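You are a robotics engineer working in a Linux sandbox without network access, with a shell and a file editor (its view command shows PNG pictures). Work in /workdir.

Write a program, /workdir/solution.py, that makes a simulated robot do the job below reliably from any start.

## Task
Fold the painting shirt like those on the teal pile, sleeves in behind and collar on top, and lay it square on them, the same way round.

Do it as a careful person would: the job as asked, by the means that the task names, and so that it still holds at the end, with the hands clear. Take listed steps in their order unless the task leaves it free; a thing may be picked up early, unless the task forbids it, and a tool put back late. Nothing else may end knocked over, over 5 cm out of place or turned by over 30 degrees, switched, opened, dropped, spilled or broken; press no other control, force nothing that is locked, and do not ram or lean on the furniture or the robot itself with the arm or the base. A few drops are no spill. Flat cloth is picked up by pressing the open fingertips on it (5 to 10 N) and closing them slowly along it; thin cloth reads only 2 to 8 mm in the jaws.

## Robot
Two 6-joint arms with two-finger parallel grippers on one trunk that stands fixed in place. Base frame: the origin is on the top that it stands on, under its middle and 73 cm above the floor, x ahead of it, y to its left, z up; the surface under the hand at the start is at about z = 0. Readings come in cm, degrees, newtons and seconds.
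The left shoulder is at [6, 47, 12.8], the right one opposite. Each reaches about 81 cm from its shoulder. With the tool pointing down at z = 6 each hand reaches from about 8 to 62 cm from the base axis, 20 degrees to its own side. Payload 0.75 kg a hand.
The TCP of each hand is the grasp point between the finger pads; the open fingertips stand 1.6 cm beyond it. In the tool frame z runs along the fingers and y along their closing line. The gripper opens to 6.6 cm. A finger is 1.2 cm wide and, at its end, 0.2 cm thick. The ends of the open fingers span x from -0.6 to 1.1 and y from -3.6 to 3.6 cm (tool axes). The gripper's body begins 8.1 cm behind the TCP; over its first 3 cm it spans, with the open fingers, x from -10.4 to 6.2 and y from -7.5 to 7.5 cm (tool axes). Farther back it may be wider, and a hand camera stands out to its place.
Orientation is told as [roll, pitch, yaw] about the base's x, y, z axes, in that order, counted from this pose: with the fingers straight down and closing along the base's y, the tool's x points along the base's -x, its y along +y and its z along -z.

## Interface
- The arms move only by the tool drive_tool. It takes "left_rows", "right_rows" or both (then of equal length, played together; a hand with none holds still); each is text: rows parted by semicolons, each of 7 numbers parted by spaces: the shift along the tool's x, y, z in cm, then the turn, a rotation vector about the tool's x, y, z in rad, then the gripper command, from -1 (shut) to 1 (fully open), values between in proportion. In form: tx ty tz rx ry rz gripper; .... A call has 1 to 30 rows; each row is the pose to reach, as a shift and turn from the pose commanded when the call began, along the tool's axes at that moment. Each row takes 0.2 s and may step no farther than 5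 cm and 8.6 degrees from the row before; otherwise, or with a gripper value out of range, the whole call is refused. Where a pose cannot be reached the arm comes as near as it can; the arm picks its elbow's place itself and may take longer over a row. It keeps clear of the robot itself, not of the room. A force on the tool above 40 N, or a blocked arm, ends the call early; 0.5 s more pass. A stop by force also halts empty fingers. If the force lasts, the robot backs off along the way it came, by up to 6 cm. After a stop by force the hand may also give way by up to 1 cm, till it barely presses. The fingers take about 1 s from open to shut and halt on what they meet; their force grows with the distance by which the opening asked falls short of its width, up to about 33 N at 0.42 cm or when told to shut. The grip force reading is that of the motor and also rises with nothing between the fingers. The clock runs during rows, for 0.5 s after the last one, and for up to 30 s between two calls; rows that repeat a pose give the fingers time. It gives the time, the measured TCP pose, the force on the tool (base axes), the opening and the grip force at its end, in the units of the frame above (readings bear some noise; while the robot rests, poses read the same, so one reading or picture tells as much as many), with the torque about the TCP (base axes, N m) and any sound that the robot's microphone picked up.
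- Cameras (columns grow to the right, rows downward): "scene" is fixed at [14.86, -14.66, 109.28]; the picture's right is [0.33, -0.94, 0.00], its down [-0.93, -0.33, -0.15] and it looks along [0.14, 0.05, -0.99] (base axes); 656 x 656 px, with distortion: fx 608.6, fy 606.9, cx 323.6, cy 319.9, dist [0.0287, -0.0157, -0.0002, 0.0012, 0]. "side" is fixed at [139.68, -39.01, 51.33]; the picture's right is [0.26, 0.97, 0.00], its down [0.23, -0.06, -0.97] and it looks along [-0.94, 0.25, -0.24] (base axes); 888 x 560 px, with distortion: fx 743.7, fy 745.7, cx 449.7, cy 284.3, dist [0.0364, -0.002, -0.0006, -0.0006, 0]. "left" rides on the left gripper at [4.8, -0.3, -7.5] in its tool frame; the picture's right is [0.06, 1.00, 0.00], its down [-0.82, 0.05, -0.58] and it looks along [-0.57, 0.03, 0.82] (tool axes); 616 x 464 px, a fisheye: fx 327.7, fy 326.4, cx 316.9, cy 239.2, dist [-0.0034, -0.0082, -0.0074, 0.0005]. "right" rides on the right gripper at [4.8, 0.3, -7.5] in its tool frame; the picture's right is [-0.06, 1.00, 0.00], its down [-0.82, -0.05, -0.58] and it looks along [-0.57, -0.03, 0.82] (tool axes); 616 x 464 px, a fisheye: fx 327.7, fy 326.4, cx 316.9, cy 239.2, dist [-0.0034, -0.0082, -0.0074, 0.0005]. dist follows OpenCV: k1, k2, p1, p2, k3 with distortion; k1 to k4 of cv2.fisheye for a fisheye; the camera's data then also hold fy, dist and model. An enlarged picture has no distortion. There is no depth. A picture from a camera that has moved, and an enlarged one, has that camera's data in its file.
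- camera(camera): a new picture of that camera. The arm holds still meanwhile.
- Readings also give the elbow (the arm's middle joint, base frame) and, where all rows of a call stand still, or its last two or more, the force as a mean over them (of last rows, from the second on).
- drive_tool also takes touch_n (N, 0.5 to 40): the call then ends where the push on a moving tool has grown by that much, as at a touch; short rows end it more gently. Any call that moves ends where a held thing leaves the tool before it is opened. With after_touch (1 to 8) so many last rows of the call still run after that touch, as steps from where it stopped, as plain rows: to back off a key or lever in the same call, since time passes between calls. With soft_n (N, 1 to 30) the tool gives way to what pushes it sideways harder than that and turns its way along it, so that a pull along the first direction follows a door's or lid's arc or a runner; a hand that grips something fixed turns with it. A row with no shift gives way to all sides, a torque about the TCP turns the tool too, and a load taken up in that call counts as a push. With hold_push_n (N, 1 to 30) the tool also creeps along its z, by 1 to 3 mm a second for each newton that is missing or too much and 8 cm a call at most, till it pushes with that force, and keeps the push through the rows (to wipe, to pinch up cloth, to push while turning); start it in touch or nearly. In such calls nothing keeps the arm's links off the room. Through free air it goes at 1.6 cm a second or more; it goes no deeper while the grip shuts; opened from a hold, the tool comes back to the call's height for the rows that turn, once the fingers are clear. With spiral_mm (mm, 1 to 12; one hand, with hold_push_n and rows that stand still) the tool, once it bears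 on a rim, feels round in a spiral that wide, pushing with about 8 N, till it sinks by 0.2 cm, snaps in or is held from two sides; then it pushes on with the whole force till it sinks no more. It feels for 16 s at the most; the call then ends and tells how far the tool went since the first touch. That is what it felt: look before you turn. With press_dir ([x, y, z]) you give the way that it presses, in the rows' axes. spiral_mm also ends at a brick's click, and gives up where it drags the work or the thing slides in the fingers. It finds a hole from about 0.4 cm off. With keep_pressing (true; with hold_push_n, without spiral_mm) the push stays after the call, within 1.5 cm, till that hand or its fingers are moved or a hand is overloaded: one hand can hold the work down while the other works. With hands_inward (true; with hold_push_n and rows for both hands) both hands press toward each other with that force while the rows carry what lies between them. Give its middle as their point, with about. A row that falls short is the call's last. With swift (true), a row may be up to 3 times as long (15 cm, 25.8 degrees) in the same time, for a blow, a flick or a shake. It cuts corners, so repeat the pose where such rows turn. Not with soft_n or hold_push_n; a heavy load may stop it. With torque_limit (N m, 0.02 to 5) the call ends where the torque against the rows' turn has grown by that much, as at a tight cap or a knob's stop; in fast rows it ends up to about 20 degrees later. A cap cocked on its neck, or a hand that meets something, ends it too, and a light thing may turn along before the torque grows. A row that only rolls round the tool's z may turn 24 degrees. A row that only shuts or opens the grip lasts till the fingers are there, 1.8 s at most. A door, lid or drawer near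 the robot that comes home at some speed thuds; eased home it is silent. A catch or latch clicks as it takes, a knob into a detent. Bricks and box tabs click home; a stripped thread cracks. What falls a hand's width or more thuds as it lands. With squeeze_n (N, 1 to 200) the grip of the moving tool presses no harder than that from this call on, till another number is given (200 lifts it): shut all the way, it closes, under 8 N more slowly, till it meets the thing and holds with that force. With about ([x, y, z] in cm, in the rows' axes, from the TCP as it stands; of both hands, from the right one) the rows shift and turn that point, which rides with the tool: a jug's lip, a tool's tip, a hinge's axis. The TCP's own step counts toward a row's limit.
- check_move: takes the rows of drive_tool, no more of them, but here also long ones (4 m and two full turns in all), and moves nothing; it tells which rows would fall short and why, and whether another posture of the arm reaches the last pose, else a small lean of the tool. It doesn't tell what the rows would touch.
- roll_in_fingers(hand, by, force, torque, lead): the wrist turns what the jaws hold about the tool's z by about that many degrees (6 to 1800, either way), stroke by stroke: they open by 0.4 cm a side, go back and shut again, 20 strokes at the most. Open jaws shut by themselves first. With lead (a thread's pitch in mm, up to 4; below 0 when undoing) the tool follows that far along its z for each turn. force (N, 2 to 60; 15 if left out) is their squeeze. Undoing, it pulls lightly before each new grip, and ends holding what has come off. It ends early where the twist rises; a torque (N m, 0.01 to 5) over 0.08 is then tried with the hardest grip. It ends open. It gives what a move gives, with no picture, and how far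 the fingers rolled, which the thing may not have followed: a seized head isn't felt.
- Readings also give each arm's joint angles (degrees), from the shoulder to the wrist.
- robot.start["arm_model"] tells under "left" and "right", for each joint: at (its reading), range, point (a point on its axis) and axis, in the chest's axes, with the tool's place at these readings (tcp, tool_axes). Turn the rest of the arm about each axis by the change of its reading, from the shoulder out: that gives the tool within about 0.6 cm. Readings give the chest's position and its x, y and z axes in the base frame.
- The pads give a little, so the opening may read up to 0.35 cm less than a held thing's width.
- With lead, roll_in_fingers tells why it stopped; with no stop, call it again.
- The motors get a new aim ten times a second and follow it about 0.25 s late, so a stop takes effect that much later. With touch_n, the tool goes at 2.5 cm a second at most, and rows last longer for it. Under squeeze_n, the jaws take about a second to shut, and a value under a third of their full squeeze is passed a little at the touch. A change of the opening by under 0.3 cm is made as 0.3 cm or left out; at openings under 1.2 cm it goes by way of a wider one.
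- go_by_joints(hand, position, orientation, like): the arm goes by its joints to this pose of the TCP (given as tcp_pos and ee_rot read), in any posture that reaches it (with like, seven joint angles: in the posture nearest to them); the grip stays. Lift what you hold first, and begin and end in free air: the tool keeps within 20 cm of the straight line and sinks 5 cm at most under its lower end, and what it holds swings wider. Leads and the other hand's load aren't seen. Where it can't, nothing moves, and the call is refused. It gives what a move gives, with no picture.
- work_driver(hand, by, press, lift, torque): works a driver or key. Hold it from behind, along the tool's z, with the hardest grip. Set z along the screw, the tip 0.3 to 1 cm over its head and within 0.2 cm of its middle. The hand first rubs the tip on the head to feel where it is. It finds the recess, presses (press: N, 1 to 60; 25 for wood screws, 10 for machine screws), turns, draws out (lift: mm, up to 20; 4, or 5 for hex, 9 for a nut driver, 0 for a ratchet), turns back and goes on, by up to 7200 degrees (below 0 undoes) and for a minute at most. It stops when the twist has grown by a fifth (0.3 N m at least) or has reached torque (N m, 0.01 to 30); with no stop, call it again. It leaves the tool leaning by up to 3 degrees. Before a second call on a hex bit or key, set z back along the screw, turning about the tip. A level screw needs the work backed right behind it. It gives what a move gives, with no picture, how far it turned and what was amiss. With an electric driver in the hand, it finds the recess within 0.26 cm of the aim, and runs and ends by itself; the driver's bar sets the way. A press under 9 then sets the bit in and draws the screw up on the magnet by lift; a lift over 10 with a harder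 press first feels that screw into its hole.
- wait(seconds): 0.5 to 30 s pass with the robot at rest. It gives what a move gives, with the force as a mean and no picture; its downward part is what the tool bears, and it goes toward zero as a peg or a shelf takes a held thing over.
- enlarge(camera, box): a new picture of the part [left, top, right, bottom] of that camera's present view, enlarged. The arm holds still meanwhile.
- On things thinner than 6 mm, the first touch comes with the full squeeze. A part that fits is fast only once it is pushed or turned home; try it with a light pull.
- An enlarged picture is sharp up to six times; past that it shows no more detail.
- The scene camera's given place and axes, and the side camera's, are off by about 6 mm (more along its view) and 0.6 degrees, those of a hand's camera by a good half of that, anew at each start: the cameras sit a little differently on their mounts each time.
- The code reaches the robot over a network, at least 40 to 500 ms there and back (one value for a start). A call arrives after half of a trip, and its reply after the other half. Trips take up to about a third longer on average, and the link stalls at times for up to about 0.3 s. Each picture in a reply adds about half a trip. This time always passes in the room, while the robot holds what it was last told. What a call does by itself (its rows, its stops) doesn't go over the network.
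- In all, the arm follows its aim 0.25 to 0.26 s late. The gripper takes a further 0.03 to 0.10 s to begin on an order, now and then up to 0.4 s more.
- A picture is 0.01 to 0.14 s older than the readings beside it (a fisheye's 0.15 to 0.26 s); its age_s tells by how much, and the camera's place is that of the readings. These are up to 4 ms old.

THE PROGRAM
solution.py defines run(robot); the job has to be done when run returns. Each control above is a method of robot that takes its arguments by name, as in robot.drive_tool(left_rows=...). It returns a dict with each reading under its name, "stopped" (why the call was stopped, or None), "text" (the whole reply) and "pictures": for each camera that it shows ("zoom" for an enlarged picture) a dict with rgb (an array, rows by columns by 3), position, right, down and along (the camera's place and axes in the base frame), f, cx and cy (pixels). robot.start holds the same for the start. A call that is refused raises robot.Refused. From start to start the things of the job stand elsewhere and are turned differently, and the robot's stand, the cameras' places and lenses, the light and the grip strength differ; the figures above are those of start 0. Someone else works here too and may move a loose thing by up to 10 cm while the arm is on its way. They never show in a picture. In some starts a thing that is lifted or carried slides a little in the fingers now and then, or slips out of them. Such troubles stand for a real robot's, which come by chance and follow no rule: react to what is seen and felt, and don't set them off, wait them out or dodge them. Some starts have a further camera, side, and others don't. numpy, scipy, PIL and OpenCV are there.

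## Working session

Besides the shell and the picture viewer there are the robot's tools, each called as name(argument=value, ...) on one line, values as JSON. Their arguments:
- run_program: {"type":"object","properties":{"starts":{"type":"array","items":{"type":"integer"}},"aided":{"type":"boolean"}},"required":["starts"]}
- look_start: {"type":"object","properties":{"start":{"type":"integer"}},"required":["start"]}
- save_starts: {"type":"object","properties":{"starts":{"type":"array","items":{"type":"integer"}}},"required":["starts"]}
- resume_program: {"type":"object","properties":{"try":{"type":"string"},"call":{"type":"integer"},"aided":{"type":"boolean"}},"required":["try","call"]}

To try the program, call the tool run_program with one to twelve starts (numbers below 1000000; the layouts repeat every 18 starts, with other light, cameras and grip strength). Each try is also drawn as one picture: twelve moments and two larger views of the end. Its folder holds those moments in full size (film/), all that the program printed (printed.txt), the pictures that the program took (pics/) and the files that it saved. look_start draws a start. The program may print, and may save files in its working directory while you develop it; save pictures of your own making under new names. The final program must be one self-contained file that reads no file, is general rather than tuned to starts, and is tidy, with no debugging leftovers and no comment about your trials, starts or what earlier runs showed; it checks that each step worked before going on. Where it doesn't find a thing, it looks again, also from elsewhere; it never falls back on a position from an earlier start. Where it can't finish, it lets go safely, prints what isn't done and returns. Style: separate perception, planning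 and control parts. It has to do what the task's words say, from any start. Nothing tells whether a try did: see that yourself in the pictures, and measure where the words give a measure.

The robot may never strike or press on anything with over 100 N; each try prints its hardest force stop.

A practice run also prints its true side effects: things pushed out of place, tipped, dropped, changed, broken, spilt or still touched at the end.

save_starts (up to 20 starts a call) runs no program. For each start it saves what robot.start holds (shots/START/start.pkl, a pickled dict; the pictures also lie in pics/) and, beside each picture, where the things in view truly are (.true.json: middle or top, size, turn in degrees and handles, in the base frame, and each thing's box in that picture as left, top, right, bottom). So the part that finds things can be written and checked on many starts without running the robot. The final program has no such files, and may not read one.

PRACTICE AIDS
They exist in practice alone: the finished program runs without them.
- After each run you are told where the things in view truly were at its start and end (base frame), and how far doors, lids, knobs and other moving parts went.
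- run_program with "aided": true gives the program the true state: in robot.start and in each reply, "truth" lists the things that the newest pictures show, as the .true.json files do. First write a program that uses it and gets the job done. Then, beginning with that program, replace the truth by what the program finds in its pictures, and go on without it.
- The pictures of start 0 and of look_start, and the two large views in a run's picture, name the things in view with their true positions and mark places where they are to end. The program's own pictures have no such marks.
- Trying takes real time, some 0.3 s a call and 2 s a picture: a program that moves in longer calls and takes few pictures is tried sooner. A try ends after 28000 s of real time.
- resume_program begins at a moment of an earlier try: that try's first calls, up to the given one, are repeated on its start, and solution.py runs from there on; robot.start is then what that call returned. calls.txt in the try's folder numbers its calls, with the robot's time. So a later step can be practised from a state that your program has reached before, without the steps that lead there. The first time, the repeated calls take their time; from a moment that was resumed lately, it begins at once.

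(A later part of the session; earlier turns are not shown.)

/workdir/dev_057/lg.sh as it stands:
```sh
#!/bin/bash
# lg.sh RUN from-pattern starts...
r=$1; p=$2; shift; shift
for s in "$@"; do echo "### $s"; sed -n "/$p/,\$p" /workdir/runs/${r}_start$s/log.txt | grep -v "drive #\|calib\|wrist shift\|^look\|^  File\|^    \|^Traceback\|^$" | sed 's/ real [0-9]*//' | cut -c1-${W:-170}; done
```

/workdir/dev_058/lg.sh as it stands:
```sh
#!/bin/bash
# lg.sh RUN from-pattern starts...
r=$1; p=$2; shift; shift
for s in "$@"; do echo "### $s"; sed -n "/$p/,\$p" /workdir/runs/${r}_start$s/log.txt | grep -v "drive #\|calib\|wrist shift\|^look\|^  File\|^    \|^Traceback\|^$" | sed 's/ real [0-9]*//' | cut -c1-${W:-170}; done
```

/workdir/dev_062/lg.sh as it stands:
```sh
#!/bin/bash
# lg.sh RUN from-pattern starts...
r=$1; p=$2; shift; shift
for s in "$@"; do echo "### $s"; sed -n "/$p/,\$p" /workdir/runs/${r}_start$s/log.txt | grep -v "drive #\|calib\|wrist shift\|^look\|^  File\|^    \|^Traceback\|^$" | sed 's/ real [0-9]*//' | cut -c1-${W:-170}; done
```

View /workdir/dev/m1.png

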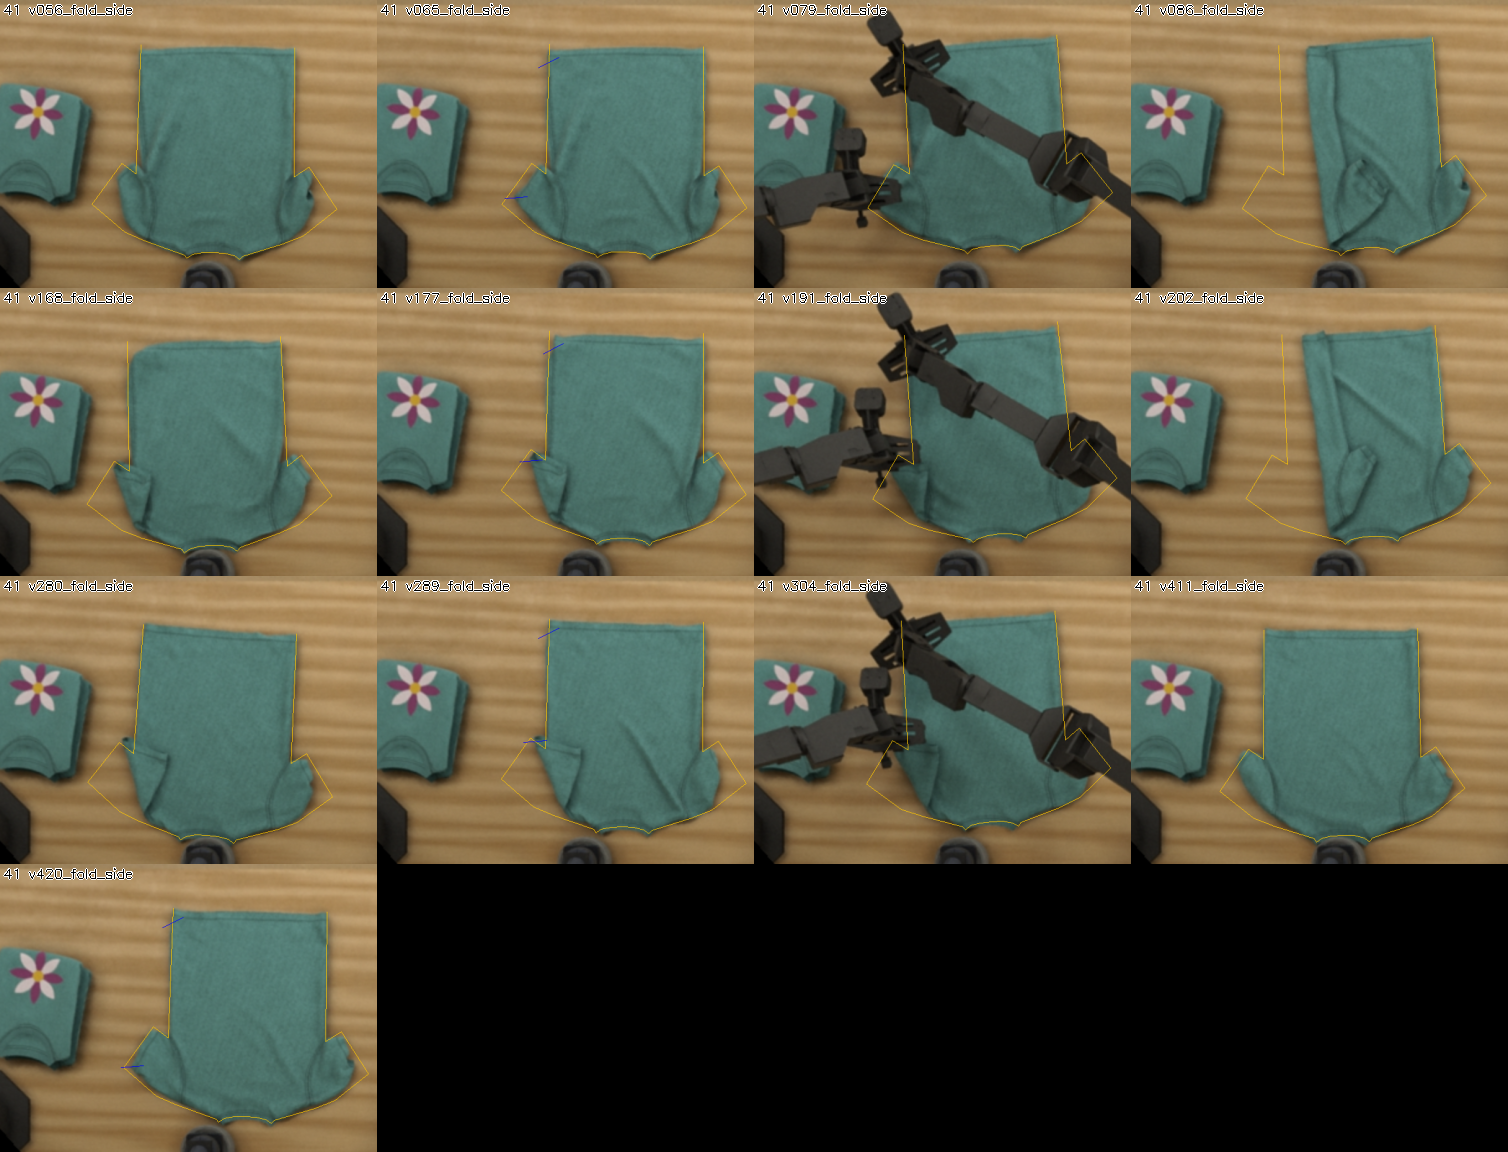

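```bash
cd /workdir; grep -H "^HELD\|^SIDE" runs/05[78]_*/log.txt runs/062_*/log.txt | sed 's/runs.//; s/.log.txt//; s/_start/ /' | cut -c1-150 | sed 's/ true mid.*//' | awk '{printf "%s%s", $0, (/HELD/ ? " " : "\n")}' | sed 's/ [0-9]* [0-9]*:SIDE/ SIDE/' | cut -c1-210 | grep "SIDE" | sed 's/goal \[[^]]*\]//g; s/\] \[[0-9.,]*\]$/]/' | tail -50; sed -n '/t5[0-9][0-9]/,$p' runs/062_start41/log.txt | grep -n -B12 -A3 "near the other" | head -40 | cut -c1-250
```

```text
058 16:HELD [6.9,1.2,3.8]  058 16:HELD [7.2,-5.6,2.4]  SIDE off the line 0.08 askew 0.02 uneven 0.23 [9.0,9.1,9.0,9.0,9.0,9.0,8.5]
058 16:SIDE off the line 0.17 askew 0.00 uneven 0.09 [9.5,9.7,9.4,9.6,9.5,9.7,9.5]
058 16:HELD [6.6,0.6,5.6]  058 17:HELD [6.8,-4.9,1.3]  SIDE off the line 0.09 askew 0.20 uneven 0.16 [9.1,9.2,9.1,9.2,9.1,8.7,8.3]
058 17:SIDE off the line 0.04 askew 0.17 uneven 0.13 [9.4,9.5,9.2,9.3,9.2,9.1,8.7]
058 17:HELD [6.4,1.2,4.7]  058 18:HELD [7.2,-7.7,5.4]  SIDE off the line 0.65 askew 0.80 uneven 0.23 [7.5,7.3,7.2,8.0,8.2,8.4,8.7]
058 18:SIDE off the line 0.41 askew 0.30 uneven 0.09 [8.1,8.1,8.2,8.4,8.4,8.6,8.8]
058 18:HELD [7.0,1.2,3.6]  058 19:HELD [7.0,-4.5,1.0]  SIDE off the line 0.21 askew 0.19 uneven 0.21 [9.1,8.9,8.8,8.9,9.0,8.4,8.5]
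058 19:SIDE off the line 0.14 askew 0.27 uneven 0.19 [9.3,9.2,8.9,9.1,9.0,8.5,8.4]
058 19:HELD [6.6,0.5,5.3]  058 20:HELD [6.9,-5.6,1.9]  SIDE off the line 0.23 askew 0.16 uneven 0.27 [8.7,9.0,8.7,9.0,9.0,8.5,8.0]
058 20:SIDE off the line 0.06 askew 0.02 uneven 0.24 [9.0,9.2,9.4,9.4,9.4,9.2,8.9]
058 20:SIDE off the line 0.02 askew 0.38 uneven 0.37 [9.4,9.6,9.6,9.5,9.1,8.6,7.5]
058 20:SIDE off the line 0.06 askew 0.28 uneven 0.28 [9.3,9.3,9.3,9.3,9.1,8.6,7.8]
058 20:SIDE off the line 0.13 askew 0.09 uneven 0.33 [9.4,9.5,9.5,9.7,9.6,9.3,8.7]
058 20:HELD [6.7,-4.2,0.2]  SIDE off the line 0.61 askew 0.49 uneven 0.17 [9.1,8.6,8.2,8.0,7.8,7.3,7.1]
058 20:SIDE off the line 0.34 askew 0.41 uneven 0.18 [9.5,9.1,8.6,8.5,8.4,8.0,7.7]
058 20:HELD [7.0,0.9,3.8]  058 21:HELD [6.9,-5.5,2.5]  SIDE off the line 0.29 askew 0.02 uneven 0.18 [8.4,8.7,8.5,8.5,8.3,8.7,8.7]
058 21:SIDE off the line 0.22 askew 0.06 uneven 0.12 [8.8,9.0,8.6,8.8,8.5,8.7,8.8]
058 21:HELD [7.2,1.2,4.2]  058 22:HELD [6.3,-4.9,1.6]  SIDE off the line 0.19 askew 0.33 uneven 0.79 [8.0,8.2,8.6,8.9,8.9,8.9,8.9]
058 22:SIDE off the line 0.01 askew 0.18 uneven 1.15 [8.4,9.4,9.5,9.0,9.0,9.0,8.8]
058 22:HELD [7.0,-4.9,1.1]  SIDE off the line 0.46 askew 0.33 uneven 0.19 [8.7,8.8,8.6,8.4,8.0,7.8,7.6]
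058 22:SIDE off the line 0.41 askew 0.43 uneven 0.16 [9.1,9.0,8.5,8.4,8.1,7.8,7.7]
058 22:HELD [6.7,0.5,4.2]  058 23:HELD [7.3,-6.4,2.6]  SIDE off the line 0.51 askew 0.05 uneven 0.35 [7.5,8.1,8.1,8.4,8.4,8.4,7.4]
058 23:SIDE off the line 0.06 askew 0.29 uneven 0.22 [9.2,9.5,9.2,9.2,8.9,8.9,8.4]
058 23:HELD [6.7,1.3,3.7]  062 38:HELD [6.6,-5.8,2.6]  SIDE off the line 0.25 askew 0.16 uneven 0.19 [8.5,8.4,8.7,8.7,9.0,8.8,8.6]
062 38:SIDE off the line 0.77 askew 0.61 uneven 0.20 [10.1,10.1,10.5,10.8,11.2,11.3,10.9]
062 38:SIDE off the line 0.74 askew 0.48 uneven 0.19 [10.2,10.3,10.5,10.6,11.1,11.2,10.7]
062 38:HELD [7.1,1.0,3.5]  062 39:HELD [6.9,-4.8,0.6]  SIDE off the line 0.24 askew 0.32 uneven 0.14 [10.4,10.2,9.7,9.7,9.6,9.4,8.6]
062 39:SIDE off the line 0.35 askew 0.45 uneven 0.16 [10.8,10.5,9.9,9.8,9.8,9.5,8.9]
062 39:HELD [6.8,0.7,4.1]  062 40:HELD [6.8,-6.5,4.4]  SIDE off the line 0.18 askew 0.35 uneven 0.27 [8.0,8.9,8.7,8.8,8.8,9.2,9.2]
062 40:SIDE off the line 0.17 askew 0.04 uneven 0.20 [9.0,9.0,8.8,8.7,8.7,9.0,9.2]
062 40:HELD [7.0,1.1,4.2]  062 41:HELD [7.1,-6.4,3.6]  SIDE off the line 0.07 askew 1.13 uneven 0.27 [8.0,8.6,8.9,9.4,9.9,10.1,10.0]
062 41:HELD [7.0,-7.6,4.9]  SIDE off the line 0.31 askew 1.36 uneven 0.21 [8.7,8.9,9.3,9.6,10.3,10.9,11.3]
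062 41:HELD [7.0,-6.1,3.8]  062 42:HELD [6.9,-4.8,1.5]  SIDE off the line 0.42 askew 0.12 uneven 0.27 [8.1,8.6,8.6,8.5,8.4,8.2,7.6]
062 42:SIDE off the line 0.24 askew 0.10 uneven 0.23 [8.5,9.0,8.9,8.7,8.5,8.6,8.4]
062 42:HELD [6.4,1.0,4.4]  062 43:HELD [6.3,-4.7,1.7]  SIDE off the line 0.05 askew 0.00 uneven 0.55 [8.9,9.2,9.2,9.5,9.6,9.4,8.2]
062 43:SIDE off the line 0.18 askew 0.04 uneven 0.43 [9.3,9.7,9.3,9.7,9.6,9.6,8.6]
062 43:HELD [6.8,1.1,3.1]  062 44:HELD [7.7,-5.3,1.5]  SIDE off the line 0.08 askew 0.03 uneven 0.18 [9.1,9.4,9.4,9.5,9.5,9.2,9.0]
062 44:SIDE off the line 0.04 askew 0.54 uneven 0.13 [9.9,9.9,9.3,9.0,8.8,8.5,7.7]
062 44:HELD [6.8,1.6,3.1]  062 45:HELD [6.6,-4.4,-0.2]  SIDE off the line 0.05 askew 0.07 uneven 0.26 [9.7,9.3,8.8,9.1,9.1,9.2,9.4]
062 45:SIDE off the line 0.04 askew 0.14 uneven 0.16 [9.8,9.6,9.1,9.1,9.3,9.1,9.8]
062 45:HELD [6.6,1.3,3.3]  062 46:HELD [6.6,-4.9,1.1]  SIDE off the line 0.20 askew 0.12 uneven 0.32 [8.1,8.9,8.7,8.7,8.9,8.9,8.6]
062 46:SIDE off the line 0.06 askew 0.08 uneven 0.15 [8.9,9.2,9.0,9.0,9.1,9.2,8.7]
062 46:HELD [7.4,2.6,0.7]  062 47:HELD [6.5,-4.2,0.0]  SIDE off the line 0.21 askew 0.42 uneven 0.25 [9.1,9.3,9.4,9.7,9.8,9.9,9.5]
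062 47:SIDE off the line 0.28 askew 0.40 uneven 0.17 [9.2,9.2,8.9,8.7,8.4,8.2,7.4]
062 47:HELD [7.1,0.9,5.2]  062 48:HELD [6.6,-4.1,-0.4]  SIDE off the line 0.14 askew 0.29 uneven 0.25 [9.8,9.7,9.4,9.6,9.4,8.8,8.5]
062 48:SIDE off the line 0.22 askew 0.32 uneven 0.18 [10.1,10.0,9.7,9.7,9.4,8.9,8.8]
062 48:HELD [6.9,0.9,4.6]  062 49:HELD [6.6,-3.4,-1.2]  SIDE off the line 0.11 askew 0.46 uneven 0.22 [10.0,10.1,9.7,9.5,9.3,8.9,8.2]
062 49:SIDE off the line 0.18 askew 0.18 uneven 0.10 [9.8,9.9,9.5,9.6,9.5,9.4,9.3]
062 49:HELD [6.8,1.5,2.5]  SIDE off the line 0.30 askew 0.13 uneven 0.10 [9.9,9.9,9.7,9.9,9.7,9.6,9.4]
062 49:SIDE off the line 0.27 askew 0.26 uneven 0.14 [10.1,10.2,9.8,9.9,9.5,9.3,9.2]
34-  pinched r[46.8,5.0,0.9] want[47.4,5.2] lean[32.0,16.0] o0.27
35-    drive #302 t557.8 n4  l tip[24.1,12.1,1.9] err[-0.2,-0.6,-0.1] F[4.0,-9.0,-2.0] o0.27 r tip[46.5,10.6,2.9] err[0.1,0.2,0.9] F[-9.0,-16.0,1.0] o0.27 
36-    drive #303 t558.6 n1  l tip[24.1,12.7,1.9] err[-0.3,-0.4,-0.1] F[5.0,-8.0,-1.0] o0.27 r tip[46.3,10.4,2.1] err[0.0,0.2,0.2] F[9.0,16.0,-3.0] o0.27 
37-FIT [7.0,-6.1,3.8] cuffs [[15.9,18.3],[8.5,-19.7]]
38-HELD [7.0,-6.1,3.8] goal [5.8,-3.0,0.0] true mid[27.3,-4.3,0.5] corners[[48.5,12.7,2.0],[50.6,-18.4,1.0],[18.5,-23.2,0.2],[22.2,5.9,1.6]] neck[7.4,-4.7,0.2] top3.0 open0.9
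39-    drive #305 t561.0 n12  l tip[24.7,5.8,7.3] err[-0.5,8.3,5.8] F[-4.0,9.0,-0.0] o0.27 r tip[46.4,7.3,6.2] err[-0.4,3.7,4.2] F[9.0,17.0,-1.0] o0.27  left hand out of reach, approached as far as the arm can: row 6 (row 6: the arm would meet the ot
40-    drive #306 t561.9 n6  l tip[25.0,4.2,7.7] err[-0.3,6.7,6.2] F[-3.0,8.0,-0.0] o0.27 r tip[46.4,6.4,6.0] err[-0.4,2.8,4.0] F[8.0,15.0,-2.0] o0.27  left hand out of reach, approached as far as the arm can: row 1 (row 1: the arm would meet the oth
41-    drive #307 t562.8 n5  l tip[25.0,4.0,7.8] err[-0.3,6.6,6.3] F[-3.0,6.0,-1.0] o0.27 r tip[46.5,5.6,5.9] err[-0.3,2.0,3.9] F[8.0,14.0,-2.0] o0.27  left hand out of reach, approached as far as the arm can: row 1 (row 1: the arm would meet the oth
42-    drive #308 t563.7 n5  l tip[25.2,2.9,7.6] err[-0.1,5.5,6.1] F[-3.0,8.0,-1.0] o0.27 r tip[46.6,5.3,5.6] err[-0.3,1.7,3.6] F[9.0,16.0,-2.0] o0.27  left hand out of reach, approached as far as the arm can: row 1 (row 1: the arm would meet the oth
43-    drive #309 t564.6 n4  l tip[25.2,2.8,7.6] err[-0.1,5.4,6.1] F[-3.0,8.0,-1.0] o0.27 r tip[46.6,5.0,5.4] err[-0.2,1.4,3.4] F[9.0,14.0,-2.0] o0.27  left hand out of reach, approached as far as the arm can: row 1 (row 1: the arm would meet the oth
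44-    drive #310 t565.5 n4  l tip[25.2,2.5,7.6] err[-0.1,5.1,6.0] F[-4.0,9.0,-1.0] o0.27 r tip[46.7,4.9,5.1] err[-0.1,1.3,3.1] F[8.0,13.0,-2.0] o0.27  left hand out of reach, approached as far as the arm can: row 1 (row 1: the arm would meet the oth
45-    drive #311 t566.4 n4  l tip[25.3,2.0,7.5] err[0.0,4.7,6.0] F[-3.0,8.0,-0.0] o0.27 r tip[46.7,4.7,4.9] err[-0.2,1.1,2.9] F[8.0,14.0,-2.0] o0.27  left hand out of reach, approached as far as the arm can: row 1 (row 1: the arm would meet the othe
46:    drive #312 t567.3 n8  l tip[25.3,1.8,7.6] err[0.8,-10.9,4.5] F[2.0,-4.0,2.0] o0.27 r tip[46.7,4.6,4.9] err[0.4,-5.5,1.9] F[-2.0,-4.0,-0.0] o0.27 stopped in row 1 (left hand): the arm was blocked (arm near the other arm); the commanded pose is 
47:PRINT This attempt has failed: stopped in row 1 (left hand): the arm was blocked (arm near the other arm); the commanded pose is now the measured one
48-== let_go #312 t567 real 2616
49-    drive #313 t568.6 n2  l tip[25.3,1.9,7.5] err[-0.0,0.0,-0.0] F[2.0,-6.0,1.0] o4.04 r tip[46.7,4.6,4.9] err[-0.1,0.0,-0.0] F[-2.0,-2.0,-1.0] o4.00 
50-    drive #314 t570.1 n4  l tip[25.1,1.9,17.5] err[-0.2,0.1,1.0] F[-1.0,0.0,-5.0] o4.04 r tip[46.8,4.7,15.9] err[0.1,0.1,2.0] F[-1.0,-1.0,-4.0] o4.00 
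```

```bash
cd /workdir; grep -c "would meet the oth" runs/05[78]_*/log.txt runs/062_*/log.txt | grep -v ":0"; grep -h "out of reach" runs/05[78]_*/log.txt runs/062_*/log.txt | sed 's/.*as far as the arm can: //' | sed 's/row [0-9]*//g; s/[0-9.]*//g' | cut -c1-110 | sort | uniq -c | sort -rn | head; W=250 dev/lg.sh 062 "== fold_in_half" 43 | grep -v "^SPREAD\|^remed\|shift" | head -24; ONLY=43 S=0.5 C=6 python3 dev/b.py 062 "" 99
```

```text
runs/057_start28/log.txt:1
runs/062_start41/log.txt:13
runs/062_start43/log.txt:8
     22  (: the arm would meet the other arm; short by  cm and  degrees)
     11  (: the arm would meet the robot's body; short by  cm and  degrees)
      2  (: the arm can't take that pose from this posture; short by  cm and  degrees)
      1 PRINT Spreading anew: the way is out of reach
### 43
== fold_in_half #140 t259
STRIP [6.6,1.3,2.6] width 0.02 bulge 0.26 dent 0.24 length 0.27 [8.8,9.1,9.1,9.3,9.3,9.3,8.3] [9.4,9.4,9.1,8.9,9.2,9.5,9.7]
CHECK the sides aren't folded well width 0.02 bulge 0.26 dent 0.24 length 0.27
  pinched l[11.0,7.2,0.7] want[11.0,7.7] lean[-14.0,-34.0] o0.31
  pinched r[11.6,-5.0,1.3] want[11.5,-5.1] lean[-14.0,27.0] o0.16
  pinched r[12.7,-4.4,1.1] want[12.4,-4.6] lean[-9.0,30.0] o0.43
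DRAWN 2.9 len 43.7 true mid[25.1,1.7,3.1] corners[[45.8,5.7,2.1],[46.9,-1.3,1.5],[14.9,5.9,7.3],[16.6,-3.5,5.2]] neck[8.4,0.2,11.1] top12.7 open0.46
== turn_packet #166 t300
box [38.6,3.7,175.1] [20.8,19.1] out 1.1 ['[31.5,36.2,-11.0]', '[32.5,35.8,-8.0]']
PACKET [38.6,3.7,175.1] [20.7,19.1] flower [4.0,0.2] length 0.91 width 0.10 sticking out 0.71 hollow 0.54 fold 0.09 off the middle 0.08 ridges 0.31 creased flower 0.53
CHECK the folded shirt isn't neat length 0.91 width 0.10 sticking out 0.71 hollow 0.54 fold 0.09 off the middle 0.08 ridges 0.31 creased flower 0.53
  pinched r[30.8,4.4,0.4] want[30.9,4.4] lean[5.0,4.0] o0.31
box [15.7,-10.2,27.0] [20.6,19.0] out 0.7 ['[31.5,36.2,-11.0]', '[32.5,35.8,-8.0]']
PACKET [15.8,-10.2,27.0] [20.3,19.0] flower [4.7,-0.3] length 1.07 width 0.04 sticking out 0.50 hollow 0.49 fold 0.31 off the middle 0.16 ridges 0.72 creased flower 0.98
CHECK the folded shirt isn't neat length 1.07 width 0.04 sticking out 0.50 hollow 0.49 fold 0.31 off the middle 0.16 ridges 0.72 creased flower 0.98
PRINT This attempt has failed: the folded shirt isn't neat (length)
== let_go #188 t341
== run #189 t343
neck [6.6,-15.7,22.3] 0.31
box [15.8,-10.6,27.5] [20.9,19.1] out 0.6 ['[31.5,36.2,-11.0]', '[32.5,35.8,-8.0]']
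PACKET [15.9,-10.5,27.5] [20.6,19.1] flower [4.8,-0.5] length 0.95 width 0.10 sticking out 0.43 hollow 0.54 fold 0.30 off the middle 0.23 ridges 0.68 creased flower 0.96
PRINT Spreading anew: the left hand can't reach [ 6.8 -6.6  0. ]
== let_go #194 t349
```

View /workdir/dev/m1.png

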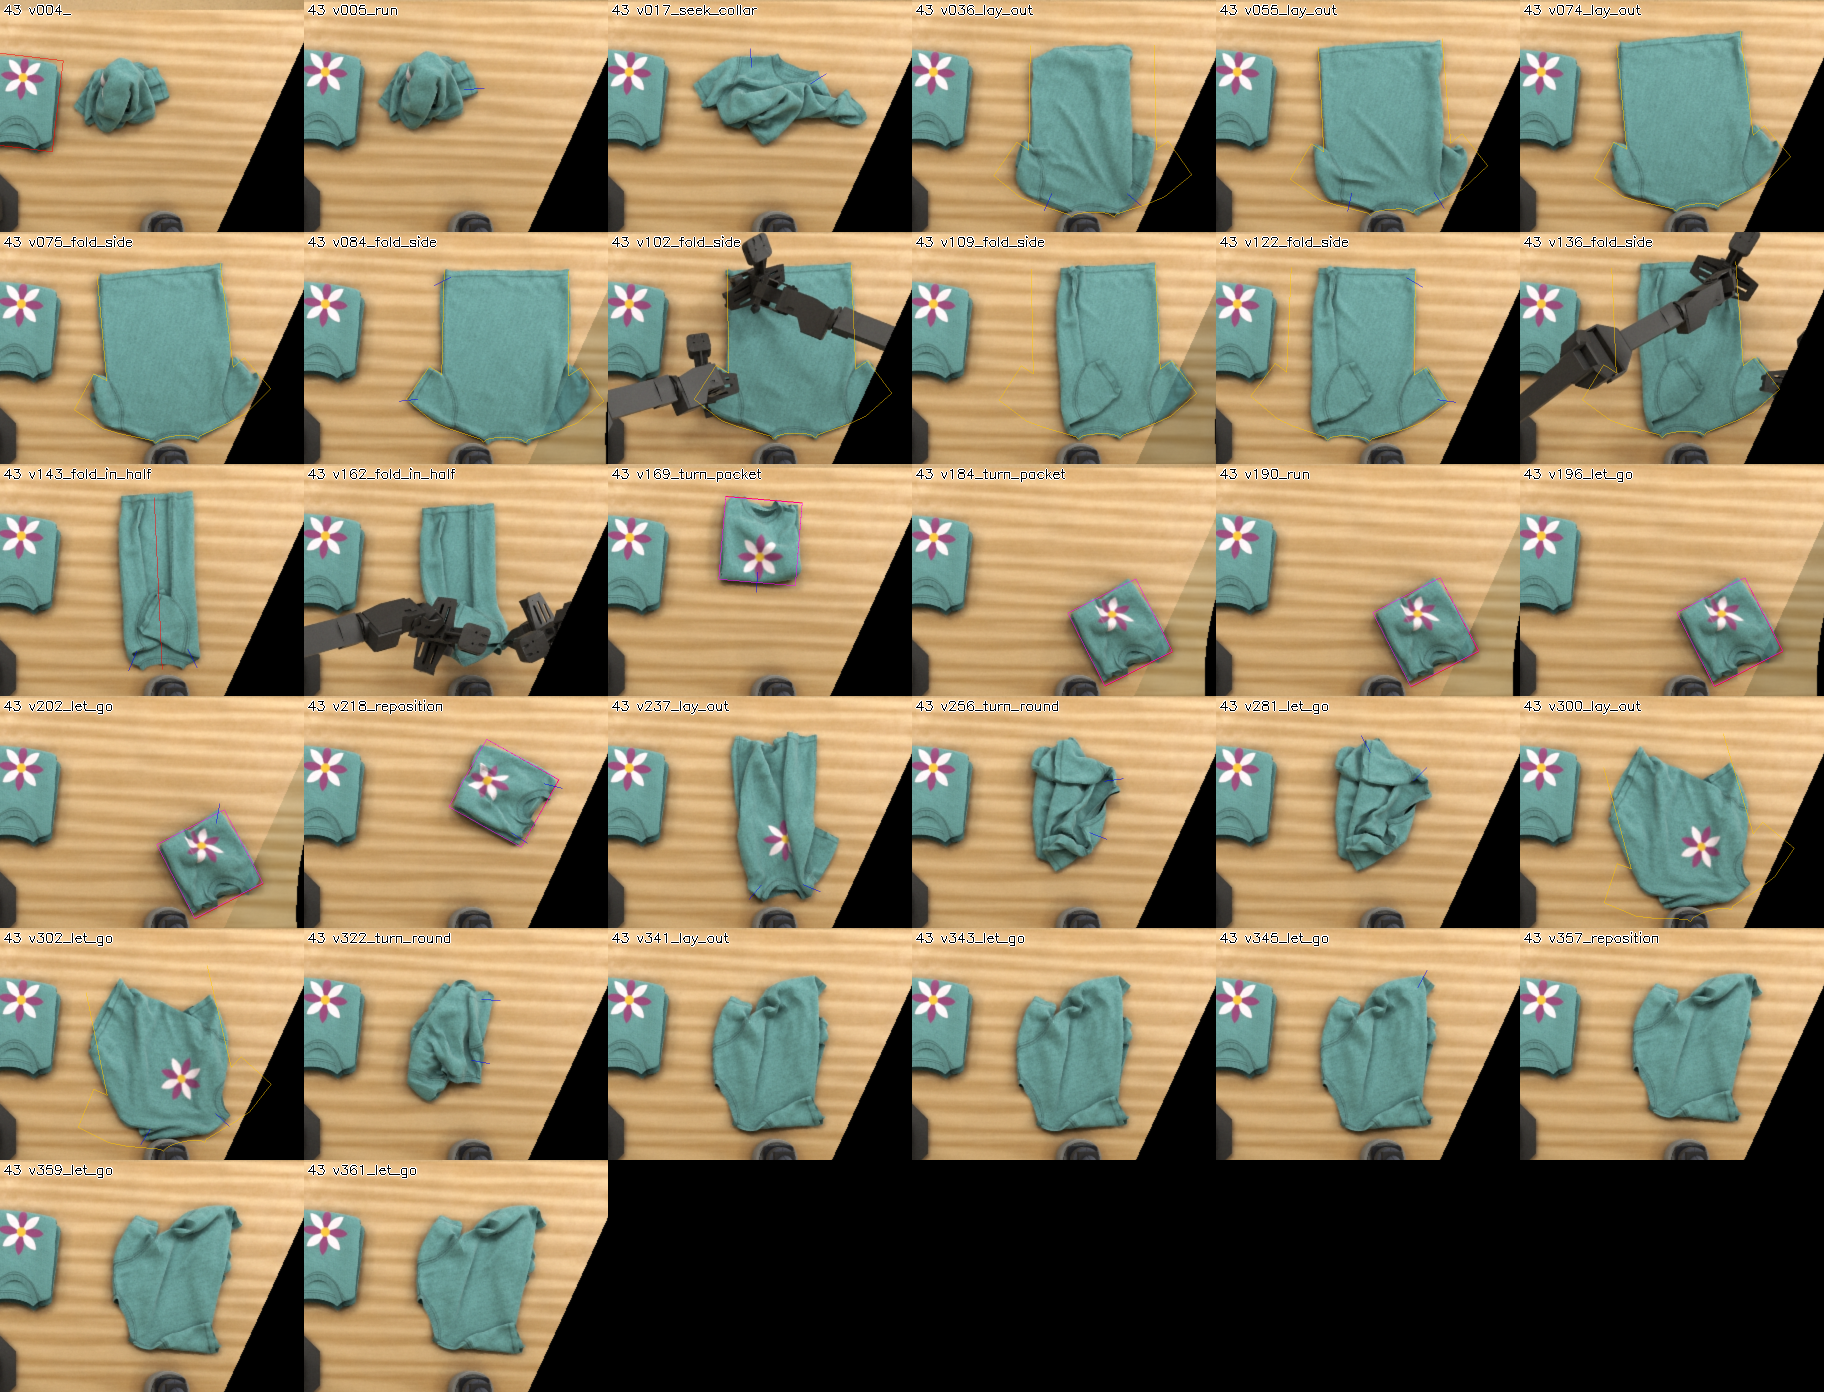

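```bash
cd /workdir; B=18,58,-16,24 S=1.1 C=5 python3 dev/b.py 062 laid; grep -H "^PACKET" runs/062_*/log.txt | sed 's/runs.062_start//; s/.log.txt//' | cut -c1-200
```

```text
38:PACKET [40.7,3.8,-174.7] [21.0,20.9] flower [3.1,1.6] length 0.81 width 0.85 sticking out 0.23 hollow 0.79 fold 0.54 off the middle 0.79 ridges 0.39 creased flower 0.61
38:PACKET [15.2,-10.4,23.0] [21.7,19.8] flower [3.8,0.9] length 0.51 width 0.36 sticking out 0.61 hollow 0.54 fold 0.38 off the middle 0.45 ridges 0.47 creased flower 0.86
38:PACKET [15.2,-10.4,23.0] [21.7,19.7] flower [3.8,0.9] length 0.51 width 0.35 sticking out 0.61 hollow 0.54 fold 0.38 off the middle 0.45 ridges 0.46 creased flower 0.87
38:PACKET [40.9,4.3,29.8] [21.9,18.9] flower [4.2,1.5] length 0.40 width 0.01 sticking out 0.41 hollow 0.72 fold 0.28 off the middle 0.77 ridges 0.01 creased flower 0.66
39:PACKET [39.8,2.5,176.6] [21.7,19.7] flower [4.5,-0.2] length 0.48 width 0.34 sticking out 0.42 hollow 0.40 fold 0.09 off the middle 0.12 ridges 0.14 creased flower 0.57
39:PACKET [15.4,-13.4,35.3] [22.2,19.7] flower [4.9,-0.2] length 0.30 width 0.34 sticking out 0.31 hollow 0.61 fold 0.01 off the middle 0.11 ridges 0.37 creased flower 0.57
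39:PACKET [15.4,-13.3,34.2] [22.0,19.7] flower [4.9,-0.2] length 0.36 width 0.32 sticking out 0.39 hollow 0.52 fold 0.03 off the middle 0.08 ridges 0.39 creased flower 0.57
39:PACKET [41.3,2.4,35.3] [22.0,19.9] flower [5.2,-0.2] length 0.36 width 0.41 sticking out 0.15 hollow 0.41 fold 0.19 off the middle 0.12 ridges 0.05 creased flower 0.60
40:PACKET [39.9,2.6,-179.8] [21.9,18.8] flower [5.0,-0.4] length 0.42 width 0.03 sticking out 0.25 hollow 0.43 fold 0.11 off the middle 0.19 ridges 0.25 creased flower 0.65
40:PACKET [14.7,-13.1,35.0] [22.1,18.5] flower [5.8,-0.2] length 0.32 width 0.18 sticking out 0.42 hollow 0.44 fold 0.40 off the middle 0.12 ridges 0.50 creased flower 0.66
40:PACKET [14.8,-13.1,34.0] [22.1,18.5] flower [5.8,-0.1] length 0.33 width 0.15 sticking out 0.40 hollow 0.46 fold 0.41 off the middle 0.06 ridges 0.53 creased flower 0.66
40:PACKET [38.3,3.9,29.6] [21.0,18.5] flower [6.1,-0.3] length 0.81 width 0.16 sticking out 0.46 hollow 0.38 fold 0.84 off the middle 0.17 ridges 0.22 creased flower 0.71
42:PACKET [39.0,1.9,-179.9] [21.5,18.4] flower [4.0,-0.6] length 0.58 width 0.19 sticking out 0.35 hollow 0.39 fold 0.25 off the middle 0.30 ridges 0.06 creased flower 0.62
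42:PACKET [15.2,-12.0,34.0] [21.8,18.6] flower [4.9,-0.7] length 0.46 width 0.11 sticking out 0.37 hollow 0.35 fold 0.09 off the middle 0.34 ridges 0.18 creased flower 0.63
42:PACKET [15.2,-12.0,34.0] [21.8,18.6] flower [4.9,-0.7] length 0.45 width 0.11 sticking out 0.34 hollow 0.36 fold 0.08 off the middle 0.34 ridges 0.19 creased flower 0.63
42:PACKET [38.6,5.0,32.0] [21.1,18.9] flower [5.3,-0.7] length 0.76 width 0.01 sticking out 0.29 hollow 0.41 fold 0.43 off the middle 0.34 ridges 0.02 creased flower 0.66
43:PACKET [38.6,3.7,175.1] [20.7,19.1] flower [4.0,0.2] length 0.91 width 0.10 sticking out 0.71 hollow 0.54 fold 0.09 off the middle 0.08 ridges 0.31 creased flower 0.53
43:PACKET [15.8,-10.2,27.0] [20.3,19.0] flower [4.7,-0.3] length 1.07 width 0.04 sticking out 0.50 hollow 0.49 fold 0.31 off the middle 0.16 ridges 0.72 creased flower 0.98
43:PACKET [15.9,-10.5,27.5] [20.6,19.1] flower [4.8,-0.5] length 0.95 width 0.10 sticking out 0.43 hollow 0.54 fold 0.30 off the middle 0.23 ridges 0.68 creased flower 0.96
43:PACKET [15.9,-10.5,27.3] [20.6,19.2] flower [4.8,-0.4] length 0.95 width 0.11 sticking out 0.44 hollow 0.53 fold 0.30 off the middle 0.21 ridges 0.67 creased flower 0.96
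43:PACKET [15.9,-10.5,27.5] [20.6,19.2] flower [4.8,-0.5] length 0.94 width 0.10 sticking out 0.42 hollow 0.54 fold 0.30 off the middle 0.23 ridges 0.66 creased flower 0.95
43:PACKET [33.6,-8.1,60.6] [20.7,19.4] flower [4.9,-0.6] length 0.92 width 0.20 sticking out 0.47 hollow 0.43 fold 0.34 off the middle 0.32 ridges 1.02 creased flower 0.75
44:PACKET [40.4,4.1,-179.9] [22.1,19.6] flower [3.8,0.4] length 0.35 width 0.29 sticking out 0.33 hollow 0.56 fold 0.45 off the middle 0.22 ridges 0.08 creased flower 0.58
44:PACKET [15.1,-13.0,22.9] [22.8,19.8] flower [5.2,0.9] length 0.03 width 0.37 sticking out 0.34 hollow 0.57 fold 0.00 off the middle 0.46 ridges 0.18 creased flower 0.63
44:PACKET [15.1,-13.0,22.8] [22.8,19.8] flower [5.2,0.9] length 0.03 width 0.36 sticking out 0.33 hollow 0.56 fold 0.00 off the middle 0.44 ridges 0.17 creased flower 0.63
44:PACKET [40.0,0.2,21.4] [21.3,20.1] flower [4.9,0.7] length 0.67 width 0.50 sticking out 0.23 hollow 0.50 fold 0.19 off the middle 0.36 ridges 0.00 creased flower 0.62
45:PACKET [39.6,2.8,-175.0] [20.9,18.7] flower [4.5,0.0] length 0.83 width 0.10 sticking out 0.59 hollow 0.47 fold 0.12 off the middle 0.00 ridges 0.25 creased flower 0.63
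45:PACKET [16.3,-13.6,34.3] [21.3,18.5] flower [5.4,0.2] length 0.66 width 0.16 sticking out 0.57 hollow 0.53 fold 0.43 off the middle 0.10 ridges 0.23 creased flower 0.66
45:PACKET [16.3,-13.5,34.2] [21.3,18.5] flower [5.4,0.2] length 0.65 width 0.16 sticking out 0.56 hollow 0.52 fold 0.43 off the middle 0.11 ridges 0.23 creased flower 0.66
45:PACKET [39.9,3.4,29.8] [21.1,18.5] flower [6.2,0.1] length 0.75 width 0.17 sticking out 0.42 hollow 0.40 fold 0.82 off the middle 0.04 ridges 0.25 creased flower 0.77
46:PACKET [41.0,2.2,179.6] [21.3,19.2] flower [4.1,0.1] length 0.68 width 0.14 sticking out 0.28 hollow 0.58 fold 0.14 off the middle 0.04 ridges 0.11 creased flower 0.62
46:PACKET [14.9,-13.1,26.6] [22.9,19.0] flower [6.0,1.0] length 0.01 width 0.03 sticking out 0.38 hollow 0.70 fold 0.32 off the middle 0.50 ridges 0.27 creased flower 0.67
46:PACKET [14.9,-13.1,26.6] [23.0,19.0] flower [6.0,1.0] length 0.03 width 0.03 sticking out 0.37 hollow 0.70 fold 0.31 off the middle 0.50 ridges 0.29 creased flower 0.67
46:PACKET [39.8,3.8,31.5] [21.0,18.8] flower [5.7,0.5] length 0.78 width 0.04 sticking out 0.48 hollow 0.41 fold 0.62 off the middle 0.25 ridges 0.21 creased flower 0.70
47:PACKET [38.6,4.7,179.3] [21.1,18.2] flower [4.3,-0.1] length 0.74 width 0.31 sticking out 0.29 hollow 0.38 fold 0.04 off the middle 0.05 ridges 0.54 creased flower 0.65
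47:PACKET [16.8,-13.9,38.1] [21.3,18.4] flower [5.4,0.2] length 0.66 width 0.22 sticking out 0.29 hollow 0.41 fold 0.42 off the middle 0.10 ridges 0.38 creased flower 0.66
47:PACKET [16.8,-13.9,37.1] [21.4,18.4] flower [5.4,0.2] length 0.65 width 0.22 sticking out 0.18 hollow 0.41 fold 0.40 off the middle 0.11 ridges 0.39 creased flower 0.66
47:PACKET [37.7,3.9,36.5] [21.2,18.9] flower [5.5,-0.4] length 0.69 width 0.00 sticking out 0.36 hollow 0.37 fold 0.50 off the middle 0.20 ridges 0.05 creased flower 0.64
48:PACKET [39.2,2.7,-177.9] [22.1,19.3] flower [4.3,0.1] length 0.35 width 0.15 sticking out 0.22 hollow 0.36 fold 0.25 off the middle 0.07 ridges 0.21 creased flower 0.61
48:PACKET [15.9,-14.2,36.2] [22.3,19.0] flower [5.0,0.3] length 0.24 width 0.04 sticking out 0.29 hollow 0.41 fold 0.01 off the middle 0.17 ridges 0.25 creased flower 0.61
48:PACKET [15.9,-14.2,36.1] [22.3,19.0] flower [5.0,0.3] length 0.24 width 0.04 sticking out 0.28 hollow 0.43 fold 0.00 off the middle 0.17 ridges 0.24 creased flower 0.61
48:PACKET [38.9,3.6,35.4] [21.3,19.5] flower [4.7,0.1] length 0.67 width 0.26 sticking out 0.37 hollow 0.44 fold 0.13 off the middle 0.07 ridges 0.01 creased flower 0.61
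49:PACKET [39.8,3.3,-174.9] [21.1,18.3] flower [4.4,0.1] length 0.76 width 0.27 sticking out 0.32 hollow 0.38 fold 0.02 off the middle 0.04 ridges 0.16 creased flower 0.62
49:PACKET [15.3,-12.2,28.5] [21.2,18.1] flower [5.1,0.4] length 0.70 width 0.31 sticking out 0.19 hollow 0.44 fold 0.29 off the middle 0.22 ridges 0.29 creased flower 0.65
49:PACKET [15.3,-12.2,28.5] [21.2,18.2] flower [5.1,0.4] length 0.70 width 0.31 sticking out 0.19 hollow 0.45 fold 0.29 off the middle 0.22 ridges 0.29 creased flower 0.65
49:PACKET [39.2,5.0,29.7] [21.2,18.6] flower [5.8,0.2] length 0.72 width 0.12 sticking out 0.23 hollow 0.41 fold 0.63 off the middle 0.12 ridges 0.07 creased flower 0.65
```

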